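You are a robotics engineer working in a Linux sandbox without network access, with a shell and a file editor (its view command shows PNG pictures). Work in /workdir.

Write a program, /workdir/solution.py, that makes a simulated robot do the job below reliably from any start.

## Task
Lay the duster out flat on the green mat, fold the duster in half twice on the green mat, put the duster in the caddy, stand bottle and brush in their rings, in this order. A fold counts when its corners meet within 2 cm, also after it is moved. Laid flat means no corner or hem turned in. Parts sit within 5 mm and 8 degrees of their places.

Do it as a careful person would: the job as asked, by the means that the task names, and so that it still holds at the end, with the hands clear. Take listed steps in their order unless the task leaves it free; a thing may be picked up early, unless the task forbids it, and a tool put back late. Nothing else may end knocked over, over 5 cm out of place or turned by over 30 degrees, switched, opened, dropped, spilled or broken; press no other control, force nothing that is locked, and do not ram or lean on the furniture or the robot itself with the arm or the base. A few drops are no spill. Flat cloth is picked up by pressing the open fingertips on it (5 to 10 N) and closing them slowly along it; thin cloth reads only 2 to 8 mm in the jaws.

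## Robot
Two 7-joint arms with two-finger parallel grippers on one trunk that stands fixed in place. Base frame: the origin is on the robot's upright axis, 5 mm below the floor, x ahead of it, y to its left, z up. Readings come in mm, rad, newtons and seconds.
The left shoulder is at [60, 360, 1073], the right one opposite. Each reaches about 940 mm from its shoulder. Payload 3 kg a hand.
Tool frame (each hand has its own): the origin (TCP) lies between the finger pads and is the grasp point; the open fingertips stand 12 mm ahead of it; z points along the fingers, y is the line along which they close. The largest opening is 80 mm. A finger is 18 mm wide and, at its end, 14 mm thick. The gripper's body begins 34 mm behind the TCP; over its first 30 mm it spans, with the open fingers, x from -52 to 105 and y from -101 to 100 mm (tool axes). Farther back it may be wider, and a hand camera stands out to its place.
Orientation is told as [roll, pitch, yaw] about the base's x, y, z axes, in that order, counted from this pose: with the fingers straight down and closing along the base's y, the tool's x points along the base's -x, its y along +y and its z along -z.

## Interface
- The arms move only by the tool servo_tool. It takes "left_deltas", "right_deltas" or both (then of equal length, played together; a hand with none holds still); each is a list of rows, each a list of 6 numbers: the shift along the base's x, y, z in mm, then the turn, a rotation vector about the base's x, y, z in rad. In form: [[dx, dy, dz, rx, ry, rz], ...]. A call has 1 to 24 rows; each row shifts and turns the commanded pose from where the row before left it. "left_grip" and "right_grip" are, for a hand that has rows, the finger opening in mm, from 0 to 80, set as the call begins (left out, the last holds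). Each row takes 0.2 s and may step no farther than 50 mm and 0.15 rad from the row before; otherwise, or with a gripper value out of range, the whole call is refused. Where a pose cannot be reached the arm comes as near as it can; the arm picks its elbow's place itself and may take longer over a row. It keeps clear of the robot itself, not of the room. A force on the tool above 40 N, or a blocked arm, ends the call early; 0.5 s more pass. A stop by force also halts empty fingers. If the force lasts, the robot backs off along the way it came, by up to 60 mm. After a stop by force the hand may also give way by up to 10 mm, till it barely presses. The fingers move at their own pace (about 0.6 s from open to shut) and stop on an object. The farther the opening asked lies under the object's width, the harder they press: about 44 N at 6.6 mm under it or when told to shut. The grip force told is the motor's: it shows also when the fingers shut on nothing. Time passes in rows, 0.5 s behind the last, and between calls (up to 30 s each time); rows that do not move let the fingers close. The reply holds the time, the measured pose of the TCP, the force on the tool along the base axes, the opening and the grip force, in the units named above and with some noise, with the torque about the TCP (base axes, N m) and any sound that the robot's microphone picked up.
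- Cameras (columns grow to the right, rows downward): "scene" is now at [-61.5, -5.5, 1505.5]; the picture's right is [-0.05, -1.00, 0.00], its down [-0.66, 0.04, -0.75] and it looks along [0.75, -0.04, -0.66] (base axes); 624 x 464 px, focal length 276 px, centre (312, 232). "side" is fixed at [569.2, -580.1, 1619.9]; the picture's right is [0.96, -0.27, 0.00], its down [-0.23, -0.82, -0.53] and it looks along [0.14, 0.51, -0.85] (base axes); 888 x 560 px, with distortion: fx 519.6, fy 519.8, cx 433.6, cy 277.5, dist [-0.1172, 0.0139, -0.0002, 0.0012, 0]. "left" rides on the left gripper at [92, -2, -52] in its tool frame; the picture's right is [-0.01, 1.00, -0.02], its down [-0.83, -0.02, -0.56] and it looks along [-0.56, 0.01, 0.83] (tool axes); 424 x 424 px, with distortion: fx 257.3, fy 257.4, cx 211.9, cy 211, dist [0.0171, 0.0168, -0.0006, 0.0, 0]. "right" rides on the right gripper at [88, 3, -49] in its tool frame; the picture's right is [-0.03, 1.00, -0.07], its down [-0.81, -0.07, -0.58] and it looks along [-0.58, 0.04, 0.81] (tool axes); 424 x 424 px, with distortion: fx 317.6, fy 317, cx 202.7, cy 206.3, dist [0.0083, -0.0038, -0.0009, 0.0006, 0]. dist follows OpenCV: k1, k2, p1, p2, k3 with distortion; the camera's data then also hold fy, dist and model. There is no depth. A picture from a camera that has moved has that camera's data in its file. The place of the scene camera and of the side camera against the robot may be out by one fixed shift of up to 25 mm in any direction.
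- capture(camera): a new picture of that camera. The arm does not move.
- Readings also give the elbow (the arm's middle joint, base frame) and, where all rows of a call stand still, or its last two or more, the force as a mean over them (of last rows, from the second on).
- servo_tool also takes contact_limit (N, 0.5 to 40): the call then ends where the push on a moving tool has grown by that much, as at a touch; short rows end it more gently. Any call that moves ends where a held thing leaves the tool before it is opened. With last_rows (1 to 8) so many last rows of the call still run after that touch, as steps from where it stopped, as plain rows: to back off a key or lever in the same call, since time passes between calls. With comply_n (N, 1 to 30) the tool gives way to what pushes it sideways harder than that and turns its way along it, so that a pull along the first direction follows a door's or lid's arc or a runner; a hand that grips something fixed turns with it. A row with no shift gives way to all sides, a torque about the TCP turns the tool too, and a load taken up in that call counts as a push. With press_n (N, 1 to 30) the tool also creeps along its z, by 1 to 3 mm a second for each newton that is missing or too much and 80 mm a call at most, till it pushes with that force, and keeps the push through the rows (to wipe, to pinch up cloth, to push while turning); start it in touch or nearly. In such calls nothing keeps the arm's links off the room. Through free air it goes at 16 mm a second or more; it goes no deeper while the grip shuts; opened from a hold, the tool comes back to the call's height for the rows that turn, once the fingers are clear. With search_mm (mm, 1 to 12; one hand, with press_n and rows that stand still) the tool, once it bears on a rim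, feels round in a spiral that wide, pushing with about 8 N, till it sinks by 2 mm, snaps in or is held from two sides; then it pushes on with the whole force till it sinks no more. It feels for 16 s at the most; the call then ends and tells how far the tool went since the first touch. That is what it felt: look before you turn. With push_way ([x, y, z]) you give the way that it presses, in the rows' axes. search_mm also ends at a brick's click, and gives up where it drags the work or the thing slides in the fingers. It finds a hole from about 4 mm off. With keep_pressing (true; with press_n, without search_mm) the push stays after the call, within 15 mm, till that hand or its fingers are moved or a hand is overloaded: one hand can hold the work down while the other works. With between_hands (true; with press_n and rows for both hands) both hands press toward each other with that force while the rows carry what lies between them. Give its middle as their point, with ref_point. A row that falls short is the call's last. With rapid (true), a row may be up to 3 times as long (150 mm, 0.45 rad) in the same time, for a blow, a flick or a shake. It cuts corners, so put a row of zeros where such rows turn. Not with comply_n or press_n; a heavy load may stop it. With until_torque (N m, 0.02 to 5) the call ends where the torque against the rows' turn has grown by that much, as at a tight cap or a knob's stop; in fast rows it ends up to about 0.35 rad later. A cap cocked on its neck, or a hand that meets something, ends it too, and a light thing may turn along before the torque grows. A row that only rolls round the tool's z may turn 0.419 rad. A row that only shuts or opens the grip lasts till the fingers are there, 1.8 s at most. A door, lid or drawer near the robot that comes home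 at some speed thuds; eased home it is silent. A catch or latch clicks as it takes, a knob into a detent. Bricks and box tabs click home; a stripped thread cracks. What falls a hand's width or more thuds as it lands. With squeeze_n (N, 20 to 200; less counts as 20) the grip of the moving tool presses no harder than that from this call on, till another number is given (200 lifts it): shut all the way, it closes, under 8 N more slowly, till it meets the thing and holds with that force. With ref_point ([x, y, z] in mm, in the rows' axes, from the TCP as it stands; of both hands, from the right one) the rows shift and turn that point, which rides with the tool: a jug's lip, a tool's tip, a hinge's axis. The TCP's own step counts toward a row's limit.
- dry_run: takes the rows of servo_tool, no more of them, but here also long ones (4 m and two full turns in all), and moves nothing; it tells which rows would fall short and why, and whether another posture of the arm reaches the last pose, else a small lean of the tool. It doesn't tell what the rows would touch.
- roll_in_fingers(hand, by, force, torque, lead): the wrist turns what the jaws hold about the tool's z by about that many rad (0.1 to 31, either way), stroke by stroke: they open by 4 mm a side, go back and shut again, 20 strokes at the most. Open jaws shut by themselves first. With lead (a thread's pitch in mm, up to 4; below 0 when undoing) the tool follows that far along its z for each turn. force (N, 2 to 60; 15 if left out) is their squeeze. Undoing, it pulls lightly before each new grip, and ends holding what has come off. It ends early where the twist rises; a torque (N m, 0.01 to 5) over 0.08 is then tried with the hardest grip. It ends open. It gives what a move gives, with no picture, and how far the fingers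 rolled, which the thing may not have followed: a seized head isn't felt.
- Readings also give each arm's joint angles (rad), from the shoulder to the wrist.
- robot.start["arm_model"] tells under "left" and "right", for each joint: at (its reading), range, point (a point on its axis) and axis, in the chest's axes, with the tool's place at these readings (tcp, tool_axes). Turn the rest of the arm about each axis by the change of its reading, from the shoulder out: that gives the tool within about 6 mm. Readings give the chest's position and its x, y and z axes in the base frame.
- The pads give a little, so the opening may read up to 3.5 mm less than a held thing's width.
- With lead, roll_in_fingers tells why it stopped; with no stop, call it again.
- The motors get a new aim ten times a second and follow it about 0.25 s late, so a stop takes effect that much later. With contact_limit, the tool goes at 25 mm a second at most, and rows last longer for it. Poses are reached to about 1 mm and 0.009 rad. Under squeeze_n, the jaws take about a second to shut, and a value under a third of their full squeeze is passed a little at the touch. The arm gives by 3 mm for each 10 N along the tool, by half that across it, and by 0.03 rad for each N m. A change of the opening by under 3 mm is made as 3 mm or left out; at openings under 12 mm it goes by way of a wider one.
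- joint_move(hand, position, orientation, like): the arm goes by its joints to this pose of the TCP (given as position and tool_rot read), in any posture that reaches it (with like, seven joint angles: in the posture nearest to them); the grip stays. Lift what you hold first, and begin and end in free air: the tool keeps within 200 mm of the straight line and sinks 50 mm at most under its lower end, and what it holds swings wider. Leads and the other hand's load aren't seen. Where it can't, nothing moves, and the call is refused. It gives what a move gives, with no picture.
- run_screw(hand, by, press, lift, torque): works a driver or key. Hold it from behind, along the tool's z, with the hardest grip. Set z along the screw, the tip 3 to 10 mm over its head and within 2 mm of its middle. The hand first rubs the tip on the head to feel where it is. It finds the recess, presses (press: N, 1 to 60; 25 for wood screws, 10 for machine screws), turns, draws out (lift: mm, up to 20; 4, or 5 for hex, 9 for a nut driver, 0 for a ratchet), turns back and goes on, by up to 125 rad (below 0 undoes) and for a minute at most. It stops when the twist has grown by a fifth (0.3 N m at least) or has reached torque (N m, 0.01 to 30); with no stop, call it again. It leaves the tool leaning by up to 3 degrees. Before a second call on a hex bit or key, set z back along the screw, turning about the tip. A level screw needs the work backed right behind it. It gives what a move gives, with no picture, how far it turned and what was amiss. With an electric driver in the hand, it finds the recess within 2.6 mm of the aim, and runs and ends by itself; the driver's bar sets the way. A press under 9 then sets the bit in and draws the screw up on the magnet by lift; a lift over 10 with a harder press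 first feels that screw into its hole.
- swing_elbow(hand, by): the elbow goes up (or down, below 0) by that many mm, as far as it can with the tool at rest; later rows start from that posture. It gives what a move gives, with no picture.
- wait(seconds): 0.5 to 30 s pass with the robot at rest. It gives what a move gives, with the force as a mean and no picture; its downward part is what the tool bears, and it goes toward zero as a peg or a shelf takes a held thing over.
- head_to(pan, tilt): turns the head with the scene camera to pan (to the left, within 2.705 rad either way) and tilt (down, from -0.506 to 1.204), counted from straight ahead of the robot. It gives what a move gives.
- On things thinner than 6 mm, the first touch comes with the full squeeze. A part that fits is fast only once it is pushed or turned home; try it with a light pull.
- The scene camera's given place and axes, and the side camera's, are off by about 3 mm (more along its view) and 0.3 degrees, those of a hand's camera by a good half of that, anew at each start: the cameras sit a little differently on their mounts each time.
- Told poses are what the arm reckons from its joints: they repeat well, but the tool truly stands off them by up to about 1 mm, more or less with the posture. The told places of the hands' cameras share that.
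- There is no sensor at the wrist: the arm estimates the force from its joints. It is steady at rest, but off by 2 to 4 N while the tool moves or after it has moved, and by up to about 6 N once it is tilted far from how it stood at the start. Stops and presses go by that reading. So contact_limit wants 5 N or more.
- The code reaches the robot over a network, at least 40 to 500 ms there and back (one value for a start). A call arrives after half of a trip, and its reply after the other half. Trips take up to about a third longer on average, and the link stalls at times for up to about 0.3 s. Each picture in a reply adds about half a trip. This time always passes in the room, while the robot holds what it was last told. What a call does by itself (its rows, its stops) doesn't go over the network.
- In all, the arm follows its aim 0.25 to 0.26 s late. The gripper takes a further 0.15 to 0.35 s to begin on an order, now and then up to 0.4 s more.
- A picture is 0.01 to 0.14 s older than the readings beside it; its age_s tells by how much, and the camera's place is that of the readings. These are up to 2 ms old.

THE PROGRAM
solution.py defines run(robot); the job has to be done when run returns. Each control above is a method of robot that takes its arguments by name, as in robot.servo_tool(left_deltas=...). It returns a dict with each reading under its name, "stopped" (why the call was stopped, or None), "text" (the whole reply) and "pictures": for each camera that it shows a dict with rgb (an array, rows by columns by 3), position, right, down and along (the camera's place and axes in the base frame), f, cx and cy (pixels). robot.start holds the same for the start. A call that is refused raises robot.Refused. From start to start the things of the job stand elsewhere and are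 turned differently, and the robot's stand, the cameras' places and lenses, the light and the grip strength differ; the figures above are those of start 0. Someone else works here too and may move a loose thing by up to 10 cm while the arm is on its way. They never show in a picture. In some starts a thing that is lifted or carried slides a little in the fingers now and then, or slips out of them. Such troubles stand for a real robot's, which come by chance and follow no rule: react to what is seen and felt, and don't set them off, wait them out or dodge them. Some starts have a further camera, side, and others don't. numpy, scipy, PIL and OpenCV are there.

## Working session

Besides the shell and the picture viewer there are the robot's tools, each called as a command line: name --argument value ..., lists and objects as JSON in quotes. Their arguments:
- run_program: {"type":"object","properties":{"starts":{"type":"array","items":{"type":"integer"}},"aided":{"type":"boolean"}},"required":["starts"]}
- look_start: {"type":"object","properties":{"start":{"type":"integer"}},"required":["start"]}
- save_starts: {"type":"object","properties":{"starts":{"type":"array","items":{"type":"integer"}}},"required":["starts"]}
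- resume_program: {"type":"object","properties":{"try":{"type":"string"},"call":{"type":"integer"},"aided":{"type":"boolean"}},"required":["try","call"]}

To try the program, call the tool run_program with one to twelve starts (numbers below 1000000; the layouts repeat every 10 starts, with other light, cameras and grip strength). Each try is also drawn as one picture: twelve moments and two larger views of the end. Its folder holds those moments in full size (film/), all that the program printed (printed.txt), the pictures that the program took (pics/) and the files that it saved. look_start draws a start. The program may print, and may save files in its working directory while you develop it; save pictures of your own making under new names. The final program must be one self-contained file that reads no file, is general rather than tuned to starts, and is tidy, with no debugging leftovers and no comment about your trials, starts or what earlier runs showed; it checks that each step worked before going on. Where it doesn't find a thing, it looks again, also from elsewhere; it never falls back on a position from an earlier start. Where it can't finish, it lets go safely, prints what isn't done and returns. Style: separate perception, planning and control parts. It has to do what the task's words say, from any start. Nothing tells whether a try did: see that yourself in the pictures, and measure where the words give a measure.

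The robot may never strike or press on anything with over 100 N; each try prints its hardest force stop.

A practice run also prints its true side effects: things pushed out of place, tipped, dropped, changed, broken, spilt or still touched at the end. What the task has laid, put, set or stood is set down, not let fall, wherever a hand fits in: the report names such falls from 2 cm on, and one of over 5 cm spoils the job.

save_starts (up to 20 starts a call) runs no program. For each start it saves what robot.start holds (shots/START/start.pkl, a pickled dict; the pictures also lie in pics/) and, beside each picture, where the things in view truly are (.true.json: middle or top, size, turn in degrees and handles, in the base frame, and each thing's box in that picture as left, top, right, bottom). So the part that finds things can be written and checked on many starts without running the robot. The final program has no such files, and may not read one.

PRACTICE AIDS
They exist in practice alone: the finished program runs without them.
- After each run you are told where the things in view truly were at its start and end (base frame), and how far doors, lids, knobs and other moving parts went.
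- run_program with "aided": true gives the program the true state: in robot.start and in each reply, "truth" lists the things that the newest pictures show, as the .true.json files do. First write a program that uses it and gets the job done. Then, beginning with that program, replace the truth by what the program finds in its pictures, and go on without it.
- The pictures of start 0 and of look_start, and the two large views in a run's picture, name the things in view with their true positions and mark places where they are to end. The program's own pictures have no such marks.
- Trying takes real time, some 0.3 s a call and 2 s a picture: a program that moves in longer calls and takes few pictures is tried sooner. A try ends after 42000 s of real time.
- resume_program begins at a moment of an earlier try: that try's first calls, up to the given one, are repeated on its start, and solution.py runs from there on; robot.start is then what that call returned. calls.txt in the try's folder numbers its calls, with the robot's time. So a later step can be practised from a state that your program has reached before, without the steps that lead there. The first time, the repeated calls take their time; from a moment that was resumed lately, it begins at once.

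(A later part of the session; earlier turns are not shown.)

```bash
cd /workdir && wc -l src/*.py && cat src/p1_geometry.py && cat src/p3_planning.py
```

```text
  164 src/p1_geometry.py
  422 src/p2_perception.py
  493 src/p3_planning.py
  131 src/p4_control.py
  547 src/p5_job.py
 1757 total
"""Spread a duster on the mat, fold it twice, stow it in the caddy and stand bottle and brush in their rings.

Lengths are in mm and angles in rad. Once the table has been surveyed, everything is reckoned in the work
frame: origin in the middle of the mat, x away from the table's near edge, y to the left, z up.
"""
from collections import namedtuple
from contextlib import suppress
from functools import partial
from itertools import cycle, product

import cv2
import numpy as np
from scipy.ndimage import map_coordinates
from scipy.optimize import least_squares
from scipy.spatial.distance import cdist
from scipy.spatial.transform import Rotation

HANDS = ("left", "right")
SIDE = {"left": 1.0, "right": -1.0}
AHEAD, LEFT, UP = np.eye(3)
FINGERS_DOWN = np.diag([-1.0, 1.0, -1.0])
FINGERTIP = 12.0
WIDE_OPEN = 80.0

USUAL_TABLE_HEIGHT = 750.0
DUSTER_SIDE = 319.0
LAYER = 4.0
CADDY_HALF = np.array([144.5, 105.0])
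CADDY_TAPER = 2.5
CADDY_RIM = 35.0
CADDY_FLOOR = 4.0
BAY_OFFSET = 40.0
RING_HEIGHT = 40.0
RING_OFFSET = np.array([103.0, 50.0])

Pose = namedtuple("Pose", "point axes")
Place = namedtuple("Place", "centre yaw")
Ring = namedtuple("Ring", "centre radius")
Caddy = namedtuple("Caddy", "centre yaw bay rings")
Table = namedtuple("Table", "edge mat_half")
Box = namedtuple("Box", "centre yaw half rounding top")
Tip = namedtuple("Tip", "point inward angle")
Plan = namedtuple("Plan", "hand poses postures score")
Pair = namedtuple("Pair", "plans score")
Stance = namedtuple("Stance", "foot axis")
# A round part: its profile as (height, radius), the spans of height that have its colour or are finely streaked,
# and the (height, width) at which it can be gripped, its head first.
Part = namedtuple("Part", "name colour profile coloured streaked grips rolls")

BOTTLE = Part("bottle", "blue",
              ((0, 0), (0, 24.5), (98, 24.5), (108, 20), (116, 11), (119, 11), (120, 12.3), (142, 13.5), (142, 0)),
              ((120, 142), (27, 47)), (), ((132.0, 27.0), (82.0, 49.0)), (0.0,))
BRUSH = Part("brush", "wood",
             ((0, 0), (0, 20), (30, 21), (46, 21), (54, 11), (68, 11), (78, 16.5), (89, 16), (95, 9), (96, 0)),
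             ((30, 95),), ((1, 29),), ((82.0, 33.0),), (0.0, -0.3, 0.3))
PARTS = (BOTTLE, BRUSH)


class Failure(Exception):
    """The job cannot be finished."""


class Setback(Failure):
    """A step did not go as planned, and may be tried again."""


# ----------------------------------------------------------------------------------------------------------------
# Geometry
# ----------------------------------------------------------------------------------------------------------------

def length(vector):
    return np.linalg.norm(vector, axis=-1)


def distance(points, others):
    return cdist(points, others).min()


def unit(vector):
    return vector / np.maximum(length(vector), 1e-9)[..., None]


def at(point, height=0.0):
    return np.array([point[0], point[1], height], float)


def heading(vector):
    return np.arctan2(vector[1], vector[0])


def towards(angle):
    return np.array([np.cos(angle), np.sin(angle)])


def wrap(angle, period=2 * np.pi):
    return (angle + period / 2) % period - period / 2


def spin(points, angle):
    """Turns points of the plane about its origin."""
    return np.asarray(points, float) @ np.array([towards(angle), towards(angle + np.pi / 2)])


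def turn(axis, angle):
    return Rotation.from_rotvec(angle * unit(axis)).as_matrix()


def upright(yaw):
    """Fingers down and closing across the heading yaw, with the camera behind them."""
    return turn(UP, yaw) @ FINGERS_DOWN


def level_jaws(yaw, dip, skew, flip):
    """Jaws around a sheet that leaves them along the heading yaw, sloping down by dip.

    The fingers point skew to the left of that in the sheet's plane; flip (1 or -1) puts the camera left or right.
    """
    return turn(UP, yaw) @ turn(LEFT, dip) @ turn(UP, skew) @ np.c_[flip * LEFT, flip * UP, AHEAD]


def shifted(pose, shift):
    return Pose(pose.point + shift, pose.axes)


def raised(pose, height):
    return shifted(pose, height * UP)


def box_points(xs, ys, zs):
    return np.array(np.meshgrid(xs, ys, zs), float).reshape(3, -1).T


def resampled(line, spacing):
    """Evenly spaced points along a line of straight pieces."""
    run = np.r_[0, np.cumsum(length(np.diff(line, axis=0)))]
    return np.stack([np.interp(np.arange(0, run[-1], spacing), run, part) for part in np.transpose(line)], axis=1)


def fit_line(points):
    """A point on the line through the points, and its direction."""
    dx, dy, x, y = cv2.fitLine(np.float32(points), cv2.DIST_HUBER, 0, 0.01, 0.01).ravel()
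    return np.array([x, y], float), np.array([dx, dy], float)


def crossing(first, second):
    along = np.linalg.lstsq(np.c_[first[1], -second[1]], second[0] - first[0], rcond=None)[0][0]
    return first[0] + along * first[1]


def off_line(points, line):
    return (points - line[0]) @ spin(line[1], np.pi / 2)


class Frame:
    """A frame that is shifted against the robot's base and turned about the vertical."""

    def __init__(self, origin, yaw):
        self.origin, self.yaw, self.axes = np.asarray(origin, float), yaw, turn(UP, yaw)

    def from_base(self, point):
        return (np.asarray(point, float) - self.origin) @ self.axes

    def to_base(self, point):
        return self.origin + self.axes @ point
# ----------------------------------------------------------------------------------------------------------------
# Planning
# ----------------------------------------------------------------------------------------------------------------

TIP_INSET = 13.0
PLUCK_INSET = 62.0
TUG_REACH = 900.0
SPLAY = 0.2
SCOOP_DIP = 0.72
SCOOP_REACH = 10.4
SCOOP_HEIGHT = 38.0
SCOOP_POSES = 4
PART_LIFT = 65.0
PART_OPENING = 64.0
PART_STANDOFF = 2.0
FALLEN_PLAY = 20.0
RING_SIGHT = 75.0
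COMPASS = np.arange(16) * np.pi / 8
SKEWS = np.linspace(-0.8, 0.8, 9)

# Paths as (x, z) or (x, z, dip of the jaws), x counted from the table's edge, the far hem or the bay's middle.
FIRST_ARC = ((-292, 52, 0.85), (-258, 98, 1.1), (-195, 132, 1.3), (-128, 118, 1.5), (-62, 58, 1.55), (-18, 28, 1.9))
SECOND_ARC = ((-286, 55, 0.85), (-250, 100, 1.2), (-190, 130, 1.5), (-121, 122, 1.6), (-70, 80, 1.7), (-18, 42, 1.9))
HOIST = ((15, 90, 0.72), (65, 165, 0.8), (110, 215, 0.97), (110, 255, 0.97))
LAY = ((83, 255, 0.97), (83, 200, 0.97), (52, 182, 0.9), (13, 152, 0.9), (-23, 112, 0.9), (-49, 72, 1.05),
       (-65, 43, 1.3))

# How cloth of one, two and four layers is taken: it overhangs the table, the jaws come in at the height under,
# read at least thickness when shut, follow the path and open to release.
Ply = namedtuple("Ply", "height overhang under thickness path release")
SHEET = Ply(LAYER, 26.0, -4.0, 1.0, FIRST_ARC, 30.0)
STRIP = Ply(2 * LAYER, 35.0, 2.0, 4.0, SECOND_ARC, 40.0)
STACK = Ply(4 * LAYER, 40.0, 10.0, 7.0, LAY, 40.0)

PALM = np.vstack([
    box_points([-22, 0, 22], np.linspace(-101, 101, 11), [-36]),
    box_points([-32, 32], np.linspace(-101, 101, 5), [-70, -95]),
    box_points([-52], [-30, 0, 30], [-50, -90]),
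    box_points([75, 106], [-18, 18], [-34, -68]),
    [at(radius * towards(angle), height) for angle in np.arange(12) * np.pi / 6
     for height, radius in ((-110, 46), (-160, 50), (-210, 56), (-280, 56))],
])


def finger_shapes(opening):
    """A cloud of points around each finger, in the tool's frame."""
    pad = opening / 2
    finger = np.vstack([box_points([-11, 0, 11], [pad - 2, pad + 8, pad + 17], [-12, 13]),
                        box_points([-12, 12], [pad + 5, pad + 50], [-45])])
    return [finger, finger * (1, -1, 1)]


def held_at(pose, shape):
    return pose.point + shape @ pose.axes.T


def backed_off(pose):
    """The pose from which the hand's camera looks at what the fingers are to take."""
    return shifted(pose, pose.axes @ (-10.0, 0.0, -90.0))


def withdrawn(pose):
    return shifted(pose, 10 * UP - 60 * pose.axes[:, 2])


def gap(points, box):
    beside = length((np.abs(spin(points[:, :2] - box.centre, -box.yaw)) - box.half).clip(0)) - box.rounding
    return np.maximum(beside, points[:, 2] - box.top).min()


def between(start, goal):
    """Centres on the way from one place to the other, and how far each is turned from the first."""
    count = 4 + int(abs(goal.yaw - start.yaw) / 0.5)
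    return np.linspace(start.centre, goal.centre, count), np.linspace(0, goal.yaw - start.yaw, count)


def drawn_along(corners, index, goals):
    """Where the four corners come to lie when one is drawn to each of the goals, as the cloth does not stretch."""
    moved = np.tile(np.roll(corners, -index, axis=0), (len(goals), 1, 1))
    for share in np.linspace(0.25, 1, 4):
        moved[:, 0] = corners[index] + share * (goals - corners[index])
        for lead, follower in ((0, 1), (0, 3), (0, 2), (1, 2), (3, 2)):
            span = moved[:, follower] - moved[:, lead]
            taut = DUSTER_SIDE * (1.0 if (follower - lead) % 2 else np.sqrt(2))
            moved[:, follower] -= span * (1 - taut / np.maximum(length(span), taut))[:, None]
    return np.roll(moved, index, axis=1)


def shortfalls(corners, targets):
    """How much closer each two of the corners lie than their targets do."""
    spans, wanted = (length(points[..., None, :] - points[..., None, :, :]) for points in (corners, targets))
    return (wanted - spans).clip(0)


def disorder(corners, targets):
    """How far sets of four corners are from their targets, and from spanning the whole square."""
    return ((corners - targets) ** 2).sum(axis=(-1, -2)) + (shortfalls(corners, targets) ** 2).sum(axis=(-1, -2))


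def corner_tip(corners, index):
    return Tip(corners[index], unit(corners[index - 2] - corners[index]), np.pi / 2)


def best_plan(lay_out, choices, good_enough=np.inf):
    """The best of the plans that lay_out makes for the choices, or the first that is good enough."""
    plans = []
    for choice in choices:
        with suppress(Setback):
            plans.append(lay_out(choice))
            if plans[-1].score >= good_enough:
                break
    if not plans:
        raise Setback("no hand has a clear way")
    return max(plans, key=lambda plan: plan.score)


class Arm:
    """Kinematics of one arm, for many postures at once. The elbow stays up and the wrist unflipped."""

    SEEDS = np.array([[0.0, 0.4, 0.0, 1.8, twist, 1.1, roll] for twist in (0.0, -1.6, 1.6) for roll in (-2.4, 0.8)])

    def __init__(self, model, chest, frame):
        self.reference = np.array(model["at"], float)
        self.low, self.high = np.array(model["range"], float).T
        self.low[[2, 3, 5]], self.high[2] = (-1.2, 0.5, 0.0), 1.2
        self.pivots = frame.from_base(np.add(model["point"], chest))
        self.hinges = np.array([unit(axis) for axis in model["axis"]]) @ frame.axes
        self.tool = Pose(frame.from_base(np.add(model["tcp"], chest)),
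                         frame.axes.T @ Rotation.from_matrix(np.transpose(model["tool_axes"])).as_matrix())
        self.shoulder, elbow, wrist = self.pivots[[1, 3, 5]]
        self.span = length(elbow - self.shoulder) + length(wrist - elbow)
        self.wrist = (self.tool.point - wrist) @ self.tool.axes

    def bearing(self, point):
        return heading(point[:2] - self.shoulder[:2])

    def leaned(self, point, wanted):
        """The wanted axes for the tool at that point, leaning outward no more than the reach demands."""
        for lean in np.arange(0.0, 1.2, 0.04):
            axes = turn(at(towards(self.bearing(point) - np.pi / 2)), lean) @ wanted
            reach = (point - self.shoulder) @ axes
            if np.hypot(length(reach[:2]) - length(self.wrist[:2]), reach[2] - self.wrist[2]) < self.span - 16:
                break
        return axes

    def forward(self, angles):
        """The tool's poses, and the joints' places and axes."""
        axes, shift = np.tile(np.eye(3), (len(angles), 1, 1)), np.zeros((len(angles), 3))
        pivots, hinges = [], []
        for pivot, hinge, change in zip(self.pivots, self.hinges, (angles - self.reference).T):
            pivots.append(axes @ pivot + shift)
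            hinges.append(axes @ hinge)
            axes = axes @ Rotation.from_rotvec(change[:, None] * hinge).as_matrix()
            shift = pivots[-1] - axes @ pivot
        return Pose(axes @ self.tool.point + shift, axes @ self.tool.axes), np.stack(pivots, 1), np.stack(hinges, 1)

    def solve(self, goal, angles, rounds):
        """Postures for the goal poses, and how far they keep from the joints' limits (below 0: out of reach)."""
        for step in range(rounds):
            tool, pivots, hinges = self.forward(angles)
            twist = Rotation.from_matrix(goal.axes @ tool.axes.transpose(0, 2, 1)).as_rotvec()
            error = np.hstack([(goal.point - tool.point) / 300, twist])
            effect = np.concatenate([np.cross(hinges, tool.point[:, None] - pivots) / 300, hinges], axis=2)
            ease = (self.low + 0.5 - angles).clip(0) - (angles - self.high + 0.5).clip(0)
            ease[:, 2] -= 0.3 * angles[:, 2]
            ease *= 0.4 * (step < rounds - 4)
            rest = (error - np.einsum("njk,nj->nk", effect, ease))[..., None]
            damped = effect.transpose(0, 2, 1) @ effect + 0.002 * np.eye(6)
            change = ease + (effect @ np.linalg.solve(damped, rest))[..., 0]
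            change /= np.maximum(1, 2 * np.abs(change).max(axis=1, keepdims=True))
            angles = (angles + change).clip(self.low, self.high)
        return angles, np.minimum(angles - self.low, self.high - angles).min(axis=1) - 20 * length(error)

    def trace(self, paths):
        """For each of the equally long paths: the least margin along it, and its postures."""
        count = len(self.SEEDS)
        angles, postures, margin = np.tile(self.SEEDS, (len(paths), 1)), [], np.inf
        for poses in zip(*paths):
            goal = Pose(*(np.repeat(part, count, axis=0) for part in zip(*poses)))
            angles, spare = self.solve(goal, angles, 9 if postures else 20)
            postures.append(angles)
            margin = np.minimum(margin, spare)
        best = margin.reshape(-1, count).argmax(axis=1) + count * np.arange(len(paths))
        return margin[best], np.stack(postures, axis=1)[best]

    def limbs(self, postures):
        """Points along the forearm and the wrist, for each posture."""
        pivots = self.forward(postures)[1]
        return np.concatenate([np.linspace(pivots[:, 3], pivots[:, 5], 8, axis=1), pivots[:, 6:]], axis=1)


class Planner:
    """Lays out the hands' paths within the arms' reach and clear of the table and the things on it."""

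    def __init__(self, arms, edge):
        self.arms, self.edge, self.things = arms, edge, {}
        self.table = Box(np.array([edge + 2000, 0]), 0.0, 2000.0, 0.0, 0.0)

    def note_caddy(self, caddy):
< truncated lines 371-420 >
        shares = np.linspace(0, 1, 3 + int(np.abs(posture - angles).max() / 0.35))
        tool = self.arms[hand].forward(angles + shares[:, None] * (posture - angles))[0]
        tool.point[:, 2] = np.maximum(tool.point[:, 2], np.interp(shares, [0, 1], tool.point[[0, -1], 2]))
        poses = []
        for pose in map(Pose, tool.point[1:-1], tool.axes[1:-1]):
            while self.clearance(pose, WIDE_OPEN) < 45 or pose.point[2] < 100:
                pose = raised(pose, 10)
            poses.append(pose)
        return poses + [goal]

    def lookout(self, hand, camera, target, half, slant=(0.0, 0.0)):
        """A pose whose camera takes in half around the target, beside the fingers.

        The slant is the wanted sideways shift of the camera for each mm of its height.
        """
        mount, focal = camera
        bearing = self.arms[hand].bearing(target)
        aim = mount.axes @ unit([0, -35, focal])
        options = []
        for back in np.arange(0.0, 1.0, 0.12):
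            away = unit(at(np.asarray(slant) - back * towards(bearing), 1.0))
            for swing in (0.0, -0.4, 0.4, -0.8, 0.8, -1.4, 1.4, -2.0, 2.0):
                axes = upright(bearing + swing)
                axes = turn(np.cross(away, axes @ aim), np.arccos(-away @ axes @ aim)) @ axes
                eye = target + away * half * focal / 175
                options.append((back + 0.05 * abs(swing), [Pose(eye - axes @ mount.point, axes)]))
        return self.choose(hand, options)

    def watch(self, hand, camera, target, busy):
        """A lookout from the hand's own side that keeps clear of the other hand's plan."""
        aware = self.with_things(hands=[Box(pose.point[:2], 0.0, 110.0, 25.0, 450.0) for pose in busy.poses])
        return best_plan(lambda slant: aware.lookout(hand, camera, at(target), 200, (0.0, SIDE[hand] * slant)),
                         (0.8, 1.1, 1.5), 1.0)

    def with_things(self, **changes):
        planner = Planner(self.arms, self.edge)
        planner.things = {**self.things, **changes}
        return planner

    def rest(self, hand):
        """A pose out of the other hand's way and out of the head camera's sight."""
        arm, other = self.arms[hand], self.arms["left" if hand == "right" else "right"]
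        outward = heading(arm.shoulder - other.shoulder) - SIDE[hand] * 1.45
        return self.choose(hand, [(0, [Pose(arm.shoulder + at(340 * towards(outward), 20), upright(outward))])])

    def touching(self, hand, point, yaw, splay):
        """The pose whose shut fingertips rest on the cloth at that spot, the wrist leaning to the left by splay."""
        axes = self.arms[hand].leaned(at(point, LAYER + FINGERTIP), turn(AHEAD, -splay) @ upright(yaw))
        return Pose(at(point, LAYER + np.abs(axes[2, :2]) @ (9, 14)) - FINGERTIP * axes[:, 2], axes)

    def strokes(self, hand, spots, turns, yaws, splay=0.0):
        """Options that go over the first spot, then to each spot, turned that far from one of the (cost, yaw)."""
        options = []
        for cost, yaw in yaws:
            poses = [self.touching(hand, spot, yaw + angle, splay) for spot, angle in zip(spots, turns)]
            twist = abs(wrap(yaw + np.mean(turns) - self.arms[hand].bearing(spots[0])))
            lean = max(1 + pose.axes[2, 2] for pose in poses)
            options.append((cost + 0.05 * twist + lean, [raised(poses[0], 80)] + poses))
        return options

    def stroke_pair(self, spots, turns):
        """Both hands stroke along their spots with shut fingers, the wrists leaning apart."""
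        yaws = [(0.0, yaw) for yaw in COMPASS]
        return self.choose_pair({hand: self.strokes(hand, spots[hand], turns, yaws, SIDE[hand] * SPLAY)
                                 for hand in HANDS}, 0.0)

    def tug(self, tip, goal, inward, insets):
        """Shut fingers press on the cloth that far within the tip, and draw the tip to the goal, facing that way."""
        yaws = [(0.25 * np.sin(yaw) ** 2, heading(tip.inward) + yaw) for yaw in COMPASS]
        turns = np.linspace(0, wrap(heading(inward) - heading(tip.inward)), 6)

        def lay_out(choice):
            short, inset, hand = choice
            spots = np.linspace(tip.point + inset * tip.inward, goal + inset * inward - (short, 0), 6)
            spots[:, 0] = spots[:, 0].clip(self.edge + 12)
            plan = self.choose(hand, self.strokes(hand, spots, turns, yaws), 0.0)
            return plan._replace(score=plan.score - (1.2 * short + 0.7 * (inset - TIP_INSET)) / 100)

        return best_plan(lay_out, product((0, 15, 30, 45, 60, 80, 100, 130), insets, HANDS[::-1]), 0.0)

    def spread_place(self, lane):
        """Where the duster is drawn flat: as far on the mat as the arms reach along its far hem."""
        for x in np.arange(-14.0, self.edge + DUSTER_SIDE / 2 + 8, -2.0):
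            if self.within_tug(np.linspace(*rectangle(Place((x, lane), 0.0), DUSTER_SIDE / 2 + 8)[1:3], 9)).all():
                break
        return Place(np.array([x, lane]), 0.0)

    def within_tug(self, points):
        return np.min([length(points - arm.shoulder[:2]) for arm in self.arms.values()], axis=0) < TUG_REACH

    def next_tug(self, corners, targets):
        """The tug at a corner that does most to spread the duster to the four targets."""
        shifts = box_points(*[np.arange(-120.0, 121.0, 6.0)] * 2, [0])[:, :2]
        choices = []
        for index, target in enumerate(targets):
            goals = target + shifts
            goals = goals[(goals[:, 0] > self.edge + 4) & (goals[:, 1] < targets[:, 1].max() + 15)]
            goals = goals[self.within_tug(goals) & (length(goals - corners[index]) > 8)]
            if len(goals):
                gains = disorder(corners, targets) - disorder(drawn_along(corners, index, goals), targets)
                choices.append((gains.max(), index, goals[gains.argmax()]))
        for _, index, goal in sorted(choices, key=lambda choice: -choice[0]):
            with suppress(Setback):
                plan = self.tug(corner_tip(corners, index), goal, corner_tip(targets, index).inward, (20, 34, 48, 62))
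                if length(plan.poses[-1].point - plan.poses[1].point) > 6:
                    return plan
        raise Setback("no corner of the duster can be drawn any farther")

    def pluck(self, tip):
        """The fingers pinch the cloth up behind the tip, and lay it down farther in."""
        spots = tip.point + np.outer((PLUCK_INSET, PLUCK_INSET + 50), tip.inward)
        yaws = [(0.25 * np.sin(yaw) ** 2, heading(tip.inward) + yaw) for yaw in COMPASS]

        def lay_out(hand):
            options = self.strokes(hand, spots, (0.0, 0.0), yaws)
            return self.choose(hand, [(cost + 8 * abs(poses[1].axes[2, 1]), poses) for cost, poses in options])

        return best_plan(lay_out, HANDS[::-1], 0.9)

    def shift_pack(self, start, goal):
        """One wide open hand presses on the middle of the folded cloth and takes it to the goal."""
        centres, turns = between(start, goal)
        yaws = [(0.0, start.yaw), (0.0, start.yaw + np.pi)]
        return best_plan(lambda hand: self.choose(hand, self.strokes(hand, centres, turns, yaws)), HANDS[::-1], 0.9)

    def shift_sheet(self, start, goal):
        """Both hands press on the flat duster, ahead of its middle if they can, and take it to the goal."""
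        centres, turns = between(start, goal)

        def lay_out(ahead):
            spots = {hand: [centre + spin((ahead, 100 * SIDE[hand]), start.yaw + angle)
                            for centre, angle in zip(centres, turns)] for hand in HANDS}
            return self.stroke_pair(spots, turns)

        return best_plan(lay_out, (90, 65, 40, 15, -10), 0.5)

    def haul(self, corners, goals):
        """Both hands draw the single layer by its two near corners."""
        return self.stroke_pair({hand: np.linspace(corner, goal, 4) + (48, -32 * SIDE[hand])
                                 for hand, corner, goal in zip(HANDS, corners, goals)}, np.zeros(4))

    def scoop(self, y, ply, axes):
        """Down before the table's edge, in under the overhanging hem at that y, and up to the grip."""
        return [Pose(np.array([self.edge + SCOOP_REACH + back, y, z]), axes)
                for back, z in ((-65, 110), (-60, ply.under), (0, ply.under), (0, SCOOP_HEIGHT))]

    def folds(self, y, far_hem, ply):
        """Options that scoop up the hem at that y and take it over to that spot of the far hem."""
        options = []
        for lift, steepest, skew, flip in product((0, 9, 18), (1.9, 1.7, 1.5, 1.3), SKEWS, (1, -1)):
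            early = lift + 16 * (np.cos(steepest) - np.cos(1.9)) - 15 * max(0.0, skew)
            arc = [*ply.path[:-1], np.add(ply.path[-1], (-early, lift, 0))]
            poses = self.scoop(y, ply, level_jaws(0.0, SCOOP_DIP, skew, flip)) + [
                Pose(at(far_hem + (x, 0), z), level_jaws(0.0, min(dip, steepest), skew, flip)) for x, z, dip in arc]
            options.append((0.8 * skew ** 2 - 0.8 * steepest + 0.03 * lift, poses))
        return options

    def fold_sheet(self, grips, far):
        """Both hands take the hem at their y over to the far hem, which they first draw to x = far or nearer."""
        def lay_out(x):
            options = {hand: self.folds(y, np.array([x, y]), SHEET) for hand, y in grips.items()}
            plans, score = self.choose_pair(options, SHEET.release)
            return Pair(plans, score - 0.04 * (far - x))

        return best_plan(lay_out, far - np.array([0, 10, 25, 40]), 2.3)

    def stow(self, hand, y, bay):
        """Scoops the stack up by its loose corners, carries it hanging and lays it along a diagonal of the bay."""
        options = []
        for skew, flip, yaw in product(SKEWS, (1, -1), (bay.yaw - np.pi / 4, bay.yaw + np.pi / 4)):
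            poses = self.scoop(y, STACK, level_jaws(0.0, SCOOP_DIP, skew, flip))
            poses += [Pose(np.array([self.edge + x, y, z]), level_jaws(0.0, dip, skew, flip)) for x, z, dip in HOIST]
            poses += [Pose(at(bay.centre + x * towards(yaw), z), level_jaws(yaw, dip, skew, flip))
                      for x, z, dip in STACK.path]
            options.append((1.5 * skew ** 2, poses))
        return self.choose(hand, options, STACK.release)

    def seats(self, hand, part, ring):
        """Plans that hold the part before the ring for a look, take it into the ring and leave it there."""
        options = []
        for lean, swing, roll in product(np.arange(0.35, 1.3, 0.15), np.arange(-10, 11) * 0.15, part.rolls):
            yaw = self.arms[hand].bearing(ring) + swing
            axes = turn(UP, yaw) @ turn(LEFT, -lean) @ upright(np.pi + roll)
            seat = Pose(at(ring, part.grips[0][0] + CADDY_FLOOR) - PART_STANDOFF * axes[:, 2], axes)
            over = raised(seat, PART_LIFT - CADDY_FLOOR)
            options.append((0.5 * abs(lean - 0.5) + 0.2 * abs(swing) + abs(roll),
                            [shifted(over, -RING_SIGHT * at(towards(yaw))), over, seat, backed_off(seat)]))
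        return self.rank(hand, options, PART_OPENING)

    def room_for_part(self, points):
        """For each thing: how far it is from the points on the table, and its top."""
        return [(gap(points, box._replace(top=np.inf)), box.top) for thing in self.things.values() for box in thing]

    def carry_height(self, start, goal):
        """How high a part's foot has to be on the way between the two spots."""
        rooms = self.room_for_part(np.linspace(at(start), at(goal), 16))
        return max([PART_LIFT] + [top + 20 for room, top in rooms if room < 36])

    def stand(self, hand, part, spot, ring):
        """A look at the part, its grip and its lift, the way over whatever stands between, and then a seat."""
        options = []
        for seat, swing in product(self.seats(hand, part, ring)[:12], np.arange(-3, 4) * 0.4):
            before = seat.poses[0]
            change = wrap(self.arms[hand].bearing(spot) + swing - heading(before.axes[:, 2]))
            axes = turn(UP, change) @ before.axes
            grip = Pose(at(spot, part.grips[0][0]) - PART_STANDOFF * axes[:, 2], axes)
            extra = self.carry_height(spot, before.point) - PART_LIFT
            lifted, arrived = raised(grip, PART_LIFT + extra), raised(before, extra)
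            midway = Pose((lifted.point + arrived.point) / 2, turn(UP, change / 2) @ before.axes)
            options.append((0.2 * abs(swing) + extra / 100 - seat.score,
                            [backed_off(grip), grip, lifted, midway, arrived, *seat.poses]))
        return self.choose(hand, options, PART_OPENING)

    def fallen_grips(self, part, stance, height, width):
        """(cost, pose) of the grips at that height along a fallen part that leave room for the hand, best first."""
        grips = []
        for roll, lean in product(np.arange(20) * np.pi / 10, np.outer((1, -1), (0.5, 0.75, 1.0, 1.25, 1.5)).ravel()):
            across = turn(stance.axis, roll) @ at(towards(heading(stance.axis) - np.pi / 2))
            along = turn(across, lean) @ -stance.axis
            behind = (np.subtract(part.profile, (height, 0)) @ towards(abs(lean))).max()
            for standoff in (2, 7, 12, 16):
                pose = Pose(stance.foot + height * stance.axis - standoff * along,
                            np.c_[np.cross(across, along), across, along])
                lowest = held_at(pose, np.vstack(finger_shapes(width + FALLEN_PLAY)))[:, 2].min()
                room = min(lowest, self.clearance(pose, width + FALLEN_PLAY), 34 + standoff - behind)
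                if room > 1.5:
                    grips.append((standoff / 8 - min(room, 6) / 10 + 0.5 * along[2], pose))
                    break
        return sorted(grips, key=lambda grip: grip[0])

    def set_upright(self, hand, part, stance, grip):
        """Grips the fallen part, lifts it, turns it upright about its foot and sets it on a free spot of the table."""
        spots = [spot for spot in box_points([-90, -20], np.arange(-100, 700, 20), [0])
                 if min(self.room_for_part(spot[None]))[0] > 75]
        spot = min(spots, key=lambda spot: length(spot - stance.foot))
        carry = max(self.carry_height(stance.foot, spot) + 10, stance.foot[2] + 30)
        feet = [at(stance.foot, carry)] * 3 + list(np.linspace(at(stance.foot, carry), at(spot, carry), 3)) + [spot]
        hinge, tilt = at(towards(heading(stance.axis) - np.pi / 2)), np.arccos(stance.axis[2])
        options = []
        for (cost, pose), yaw in product(self.fallen_grips(part, stance, *grip)[:30], np.arange(-4, 5) * 0.75):
            turns = [turn(UP, yaw * min(k / 5, 1)) @ turn(hinge, tilt * min(k / 3, 1)) for k in range(len(feet))]
            way = [Pose(foot + axes @ (pose.point - stance.foot), axes @ pose.axes) for foot, axes in zip(feet, turns)]
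            options.append((cost + 0.1 * abs(yaw), [withdrawn(pose), pose, *way, withdrawn(way[-1])]))
        return self.choose(hand, options, grip[1] + FALLEN_PLAY)
```

```bash
cd /workdir && cat src/p4_control.py && cat dev/ed.py dev/build.py dev/x1.py dev/tail.py
```

```text
# ----------------------------------------------------------------------------------------------------------------
# Control
# ----------------------------------------------------------------------------------------------------------------

DOWN = [0, 0, -1]


class Rig:
    """The robot, spoken to in the work frame."""

    def __init__(self, robot, frame):
        self.robot, self.reading = robot, robot.start
        self.whites, self.cameras = {}, {}
        self.frame, self.aims = frame, {}
        self.resync(HANDS)

    def use_frame(self, frame):
        self.frame = frame
        self.resync(HANDS)

    def arms(self):
        start = self.robot.start
        return {hand: Arm(start["arm_model"][hand], start["chest position"], self.frame) for hand in HANDS}

    def pose(self, hand):
        axes = Rotation.from_euler("xyz", self.reading[f"{hand}_tool_rot"]).as_matrix() @ FINGERS_DOWN
        return Pose(self.frame.from_base(self.reading[f"{hand}_position"]), self.frame.axes.T @ axes)

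    def angles(self, hand):
        return np.array(self.reading[f"{hand}_joint angles"], float)

    def opening(self, hand):
        return self.reading[f"{hand}_gripper_width"]

    def holds(self, hand):
        return self.opening(hand) > 1 and self.reading[f"{hand}_finger_force"] > 5

    def resync(self, hands):
        self.aims.update({hand: self.pose(hand) for hand in hands})

    def look(self, camera):
        picture = self.robot.capture(camera=camera)["pictures"][camera]
        fingers = [held_at(self.pose(camera), finger)
                   for finger in finger_shapes(self.opening(camera))] if camera in HANDS else ()
        white = self.whites[camera] if camera in self.whites else table_white(picture["rgb"])
        return View(picture, self.frame, white, fingers)

    def camera(self, hand):
        """The hand camera's pose in the tool's frame, and its focal length."""
        if hand not in self.cameras:
            view, tool = self.look(hand), self.pose(hand)
            self.cameras[hand] = Pose((view.eye - tool.point) @ tool.axes, tool.axes.T @ view.axes), view.picture["f"]
        return self.cameras[hand]

    def order(self, control, **arguments):
        try:
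            self.reading = control(**arguments)
        except self.robot.Refused as refusal:
            raise Setback(f"the robot refused a move ({refusal})") from refusal

    def servo(self, rows, grip, **options):
        for hand in rows:
            options[f"{hand}_deltas"] = rows[hand]
            if grip is not None:
                options[f"{hand}_grip"] = float(grip)
        self.order(self.robot.servo_tool, **options)
        return self.reading["stopped"]

    def glide(self, paths, step=40.0, swing=0.14, grip=None, **options):
        """Leads the hands together through their poses. Returns why they were stopped, or None."""
        rows = {hand: [] for hand in paths}
        for goals in zip(*paths.values()):
            changes = np.array([np.r_[goal.point - self.aims[hand].point,
                                      Rotation.from_matrix(goal.axes @ self.aims[hand].axes.T).as_rotvec()]
                                for hand, goal in zip(paths, goals)])
            count = 1 + int(max(length(changes[:, :3]).max() / step, length(changes[:, 3:]).max() / swing))
            for hand, goal, change in zip(paths, goals, changes):
                rows[hand] += [(change.reshape(2, 3) @ self.frame.axes.T / count).ravel().tolist()] * count
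                self.aims[hand] = goal
        for first in range(0, max(map(len, rows.values())), 24):
            if self.servo({hand: rows[hand][first:first + 24] for hand in paths}, grip, **options):
                self.resync(paths)
                return self.reading["stopped"]
        self.resync([hand for hand in paths if length(self.pose(hand).point - self.aims[hand].point) > 2.5])
        return None

    def arrived(self, hand, goal, tolerance=8.0):
        pose = self.pose(hand)
        twist = Rotation.from_matrix(pose.axes @ goal.axes.T).magnitude()
        return length(pose.point - goal.point) < tolerance and twist < 0.1

    def move(self, paths, **options):
        """Glides, and makes sure that the hands got there."""
        stopped = self.glide(paths, **options)
        if stopped:
            raise Setback(f"a move was cut short ({stopped})")
        if not all(self.arrived(hand, poses[-1], 14.0) for hand, poses in paths.items()):
            raise Setback("a hand fell short of its place")

    def pause(self, hands, rows, grip=None, **options):
        self.servo({hand: [[0.0] * 6] * rows for hand in hands}, grip, **options)
        if options or self.reading["stopped"]:
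            self.resync(hands)

    def rise(self, hands, height, **options):
        self.glide({hand: [raised(self.aims[hand], height)] for hand in hands}, **options)

    def take_posture(self, hand, pose, posture):
        orientation = Rotation.from_matrix(self.frame.axes @ pose.axes @ FINGERS_DOWN).as_euler("xyz")
        self.order(self.robot.joint_move, hand=hand, position=self.frame.to_base(pose.point).tolist(),
                   orientation=orientation.tolist(), like=posture.tolist())
        self.resync([hand])

    def turn_head(self, pan, tilt):
        self.order(self.robot.head_to, pan=pan, tilt=tilt)

    def press_down(self, poses, above, force):
        """Lowers the hands on to what lies at most that far above the poses, and presses on it."""
        self.move({hand: [raised(pose, above)] for hand, pose in poses.items()}, step=25)
        self.glide({hand: [pose] for hand, pose in poses.items()}, step=2.5, contact_limit=5)
        for _ in range(5):
            heights = {hand: self.pose(hand).point[2] for hand in poses}
            self.pause(poses, 3, press_n=force, push_way=DOWN)
            if all(heights[hand] - self.pose(hand).point[2] < 6 for hand in poses):
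                return
        raise Setback("the fingers found nothing to press on")

    def lower(self, hand, goal):
        """Lowers what the hand holds until it bears on something. Returns how far that is above the goal."""
        self.glide({hand: [raised(goal, -4)]}, step=3, contact_limit=9)
        return self.pose(hand).point[2] - goal.point[2]
import re
def sub(f,a,b,n=1):
    p='/workdir/'+({'1':'src/p1_geometry.py','2':'src/p2_perception.py','3':'src/p3_planning.py','4':'src/p4_control.py','5':'src/p5_job.py'}.get(str(f),f))
    s=open(p).read(); assert s.count(a)>=1 and (n==0 or s.count(a)==n),(s.count(a),a); open(p,'w').write(s.replace(a,b))
def put(f,name,text,after=None):
    """replace def `name` (or insert after def `after`)"""
    p='/workdir/'+{'1':'src/p1_geometry.py','2':'src/p2_perception.py','3':'src/p3_planning.py','4':'src/p4_control.py','5':'src/p5_job.py'}[str(f)]
    L=open(p).read().rstrip().split('\n'); key=after or name
    hits=[i for i,l in enumerate(L) if re.match(rf'\s{{0,4}}(def|class) {key}\b',l)]; assert len(hits)==1,(key,hits)
    i=hits[0]; ind=len(L[i])-len(L[i].lstrip()); j=i+1
    while j<len(L) and (not L[j].strip() or len(L[j])-len(L[j].lstrip())>ind): j+=1
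    k=j
    while not L[k-1].strip(): k-=1
    new=text.strip('\n').split('\n')
    if after: L[k:k]=['']*(1 if ind else 2)+new
    elif text.strip(): L[i:k]=new
    else: L[i:j]=[] if j==len(L) or len(L[j])-len(L[j].lstrip())==ind else ['']
    open(p,'w').write('\n'.join(L).rstrip()+'\n')
import sys,glob,re
src="".join(open(f).read().rstrip()+"\n\n\n" for f in sorted(glob.glob('/workdir/src/p*.py'))).rstrip()+"\n"
if sys.argv[1:]==['final']:
    src="".join(l for l in src.splitlines(True) if not l.rstrip().endswith('#D'))
else:
    src+=open('/workdir/dev/tail.py').read()+"".join(open(f).read() for f in sys.argv[1:])
compile(src,'solution.py','exec'); open('/workdir/solution.py','w').write(src); print(len(src.splitlines()),'lines')

import ast,builtins,symtable
G={}; import os; os.chdir('/workdir/tmp'); exec(compile(src,'solution.py','exec'),G)
def walk(t):
    for y in t.get_symbols():
        if t.get_name()!='top' and y.is_global() and y.is_referenced() and y.get_name() not in G and not hasattr(builtins,y.get_name()): print('UNDEFINED',t.get_name(),y.get_name())
    for c in t.get_children(): walk(c)
walk(symtable.symtable(src,'s','exec'))
tree=ast.parse(src); attrs={}
for c in [n for n in tree.body if isinstance(n,ast.ClassDef)]:
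    attrs[c.name]=set(dir(G[c.name]))|{n.attr for n in ast.walk(c) if isinstance(n,ast.Attribute) and isinstance(n.ctx,ast.Store)}
for c in tree.body:
    for n in ast.walk(c):
        if isinstance(n,ast.Attribute):
            o=ast.unparse(n.value).split('.')[-1]; k={'rig':'Rig','planner':'Planner','job':'Job','chart':'Chart','quad':'Quad','self':getattr(c,'name',None)}.get(o)
            if k in attrs and n.attr not in attrs[k] and k!='_Spy': print('NO ATTR',n.lineno,ast.unparse(n))
PEEK = False
def peek(job, hands): tell("peek")
def hook_tip(job, tip):
    C = own(); log("tip error", tip.point - C[2, :2], tip.inward, tip.angle)
    return tip


# ---- debug tail
import time, pickle, traceback, builtins
np.set_printoptions(precision=1, suppress=True, linewidth=220, legacy="1.25")
_LOG = open("log.txt", "w"); _G = dict(n=0, truth={}, t0=time.time(), t=0, job=None, views=[])
def log(*a): builtins.print(f"[{time.time()-_G['t0']:4.0f}/{_G['t']:5.1f}]", *[round(x, 2) if isinstance(x, float) else x for x in a], file=_LOG, flush=True)
def own():
    d = _G["truth"].get("duster")
    return _G["job"].rig.frame.from_base(np.array(d["own_corners"])) if d else None
def tell(tag):
    C = own()
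    if C is None: return
    d = _G["truth"]["duster"]; near = [f"{i}{j}:{length(C[i] - C[j]):.0f}/{length((C[i] - C[j])[:2]):.0f}" for i in range(4) for j in range(i + 1, 4) if length(C[i] - C[j]) < 90]
    if len(near) == 6:
        a = heading(C.mean(0) - _G["job"].rig.frame.from_base(d["centre"])) - np.pi / 4; D = (C - C[1]) @ turn(UP, a)
        near.append("STK " + "".join(str(D[i].round().astype(int).tolist()) for i in (0, 3, 2)).replace(" ", "") + f" {cdist(C, C).max():.0f}/{cdist(C[:, :2], C[:, :2]).max():.0f}")
    log("  TRUE", tag, C.round().astype(int).tolist(), "open", d["lies_open"], "top", round(d["top_z"] - _G["job"].rig.frame.origin[2]), *near)
def show(charts, borders, tag="v"):
    for chart in charts:
        im = np.uint8((chart.rgb / chart.view.white * 200).clip(0, 255))[..., ::-1].copy(); im[~chart.seen] //= 2
        for b in borders:
            q = np.int32((b - chart.corner) / chart.cell); im[q[::3, 0], q[::3, 1]] = (255, 255, 0)
        im = im[::-1, ::-1].copy(); C = own()
        for i, q in enumerate(C if C is not None else []):
            r, c = np.array(im.shape[:2]) - 1 - np.int32((chart.drawn(q[:2], q[2]) - chart.corner) / chart.cell)
            cv2.circle(im, (int(c), int(r)), 3, (255, 0, 0), 1); cv2.putText(im, str(i), (int(c) + 5, int(r)), 0, 0.5, (255, 0, 0))
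        _G["n"] += 1; cv2.imwrite(f"{tag}{_G['n']:02d}.png", im)
    if tag == "v": tell(f"v{_G['n']}")
def true_part(part):
    t = _G["truth"].get({"bottle": "shelf cleaner bottle", "brush": "round shelf brush"}[part.name])
    return _G["job"].rig.frame.from_base(t["centre"]) if t else np.full(3, np.nan)
def true_tilt(part): return _G["truth"].get({"bottle": "shelf cleaner bottle", "brush": "round shelf brush"}[part.name], {}).get("tilt")
def true_ring(near):
    t = _G["truth"].get("caddy"); F = _G["job"].rig.frame
    if not t: return np.full(2, np.nan)
    return min((F.from_base(t["centre"])[:2] + spin(RING_OFFSET * (1, k), np.radians(t["yaw"] + 90) - F.yaw) for k in (1, -1)), key=lambda c: length(c - near))
def true_bay():
    T = _G["truth"]
    return spin(np.subtract(T["duster"]["centre"], T["caddy_top"]["top"])[:2], -np.radians(T["caddy_top"]["yaw"] + 90)) if "caddy_top" in T else None
_REC = {}
def rec(key, **kw):
    rig = _G["job"].rig; d = _G["truth"].get("duster")
    _REC[key] = dict(kw, C=own(), centre=d and rig.frame.from_base(d["centre"]), pose={h: tuple(rig.pose(h)) for h in HANDS}, w={h: rig.opening(h) for h in HANDS}, call=_G.get("calls"), view=len(_G["views"]), edge=_G["job"].table.edge)
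def peek(job, hands):
    if PEEK:
        for h in hands: job.rig.look(h)
        tell("peek")
def variant(*v):
    x = v[_G["rng"].integers(len(v))]; log("VARIANT", x); return x
PEEK = False
def hook_tip(job, tip): return tip
def hook_task(job, left): return False
def hook_carry(job, plan): pass
def save_state(job, tag):
    r = job.rig; s = r.robot.start
    _REC["state_" + tag] = dict(call=_G["calls"], arm_model=s["arm_model"], frame=(r.frame.origin, r.frame.yaw), table=tuple(job.table), whites=r.whites, caddy=(*job.caddy[:3], [tuple(x) for x in job.caddy.rings]), spots={p.name: v for p, v in job.spots.items()}, resting=set(job.resting))
    log("STATE", tag, _G["calls"])
class _Spy:
    def __init__(self, robot): self._r = robot; self.start = self._note(robot.start); self.Refused = robot.Refused
    def _note(self, r):
        _G["t"] = r.get("time_s", _G["t"]); tr = r.get("truth") or []
        for t in tr.get("things", tr) if isinstance(tr, dict) else tr: _G["truth"][t["name"] + ("_top" if "top" in t else "")] = t
        if _G["job"] and own() is not None: _REC["last"] = dict(C=own(), centre=_G["job"].rig.frame.from_base(_G["truth"]["duster"]["centre"]))
        return r
    def __getattr__(self, name):
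        def call(**kw):
            r = self._note(getattr(self._r, name)(**kw)); _G["calls"] = _G.get("calls", 0) + 1
            if r.get("stopped") and ("contact_limit" not in kw or "40" in r["stopped"]): log("  STOP", name, r["stopped"][:150])
            return r
        return call
_init, _look, _run = Job.__init__, Rig.look, run
def _spy_init(self, robot): _G["job"] = self; _init(self, robot)
def _spy_look(self, camera):
    v = _look(self, camera); _G["views"].append(dict(camera=camera, picture=v.picture, white=v.white, free=v.free, truth=dict(_G["truth"]), frame=(self.frame.origin, self.frame.yaw), n=_G["n"], t=_G["t"])); return v
Job.__init__, Rig.look = _spy_init, _spy_look
def setup(robot): pass
def run(robot):
    _G["rng"] = np.random.default_rng(int(sum(1000 * p["f"] + p["cx"] for p in robot.start["pictures"].values())))
    setup(robot)
    try: _run(_Spy(robot))
    except Exception: log(traceback.format_exc())
    log("END calls", _G.get("calls")); pickle.dump(_REC, open("rec.pkl", "wb")); pickle.dump(dict(views=_G["views"], table=_G["job"].table and tuple(_G["job"].table)), open("views.pkl", "wb"))
```

```bash
cd /workdir && sed -n 200,262p src/p3_planning.py
```

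```text
        """The caddy is three walls, a block that holds the rings, and the room for the duster."""
        far, side = CADDY_HALF - 3
        pieces = (((-far, 0), (0, side)), ((0, side), (far, 0)), ((0, -side), (far, 0)), ((far - 39, 0), (39, side)))
        self.things["caddy"] = [Box(caddy.centre + spin(offset, caddy.yaw), caddy.yaw, half, 5.0, CADDY_RIM)
                                for offset, half in pieces] + [Box(caddy.bay, caddy.yaw, 75.0, 5.0, STACK.height)]

    def note_part(self, part, centre):
        height, radius = np.max(part.profile, axis=0)
        self.things[part.name] = [Box(centre, 0.0, 0.0, radius, height - 24),
                                  Box(centre, 0.0, 0.0, part.grips[0][1] / 2, height + CADDY_FLOOR)]

    def clearance(self, pose, opening):
        palm = held_at(pose, PALM)
        hand = np.vstack([palm] + [held_at(pose, finger) for finger in finger_shapes(opening)])
        return min([gap(palm, self.table)] + [gap(hand, box) for thing in self.things.values() for box in thing])

    def rank(self, hand, options, opening):
        """Plans for those of the (cost, poses) options that are in reach and clear, the best first."""
        margins, postures = self.arms[hand].trace([poses for _, poses in options]) if options else ([], [])
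        plans = []
        for (cost, poses), margin, angles in zip(options, margins, postures):
            room = min(self.clearance(pose, opening) for pose in poses) if margin > 0.02 else 0
            if room > 1:
                plans.append(Plan(hand, poses, angles, 2 * min(margin, 0.35) + min(room, 15) / 20 - cost))
        if not plans:
            raise Setback(f"the {hand} hand has no clear way")
        return sorted(plans, key=lambda plan: -plan.score)

    def choose(self, hand, options, opening=WIDE_OPEN):
        return self.rank(hand, options, opening)[0]

    def choose_pair(self, options, opening):
        """The best plans for both hands at once that keep the palms and the forearms apart."""
        ranked = [[(plan, [held_at(pose, PALM) for pose in plan.poses], self.arms[hand].limbs(plan.postures))
                   for plan in self.rank(hand, options[hand], opening)[:16]] for hand in HANDS]
        pairs = []
        for (left, left_palms, left_limbs), (right, right_palms, right_limbs) in product(*ranked):
            room = min(min(map(distance, left_palms, right_palms)) - 50,
                       min(map(distance, left_limbs, right_limbs)) - 190,
                       min(map(distance, left_limbs, right_palms)) - 130,
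                       min(map(distance, left_palms, right_limbs)) - 130)
            if room > 0:
                score = 0.7 * min(left.score, right.score) + 0.3 * max(left.score, right.score)
                pairs.append(Pair([right, left], score - max(0, 40 - room) / 100))
        if not pairs:
            raise Setback("the hands would be in each other's way")
        return max(pairs, key=lambda pair: pair.score)

    def transit(self, hand, angles, goal, posture):
        """Poses that lead from the present angles to the goal and its posture, over whatever stands between."""
        shares = np.linspace(0, 1, 3 + int(np.abs(posture - angles).max() / 0.35))
        tool = self.arms[hand].forward(angles + shares[:, None] * (posture - angles))[0]
        tool.point[:, 2] = np.maximum(tool.point[:, 2], np.interp(shares, [0, 1], tool.point[[0, -1], 2]))
        poses = []
        for pose in map(Pose, tool.point[1:-1], tool.axes[1:-1]):
            while self.clearance(pose, WIDE_OPEN) < 45 or pose.point[2] < 100:
                pose = raised(pose, 10)
            poses.append(pose)
        return poses + [goal]

    def lookout(self, hand, camera, target, half, slant=(0.0, 0.0)):
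        """A pose whose camera takes in half around the target, beside the fingers.
```

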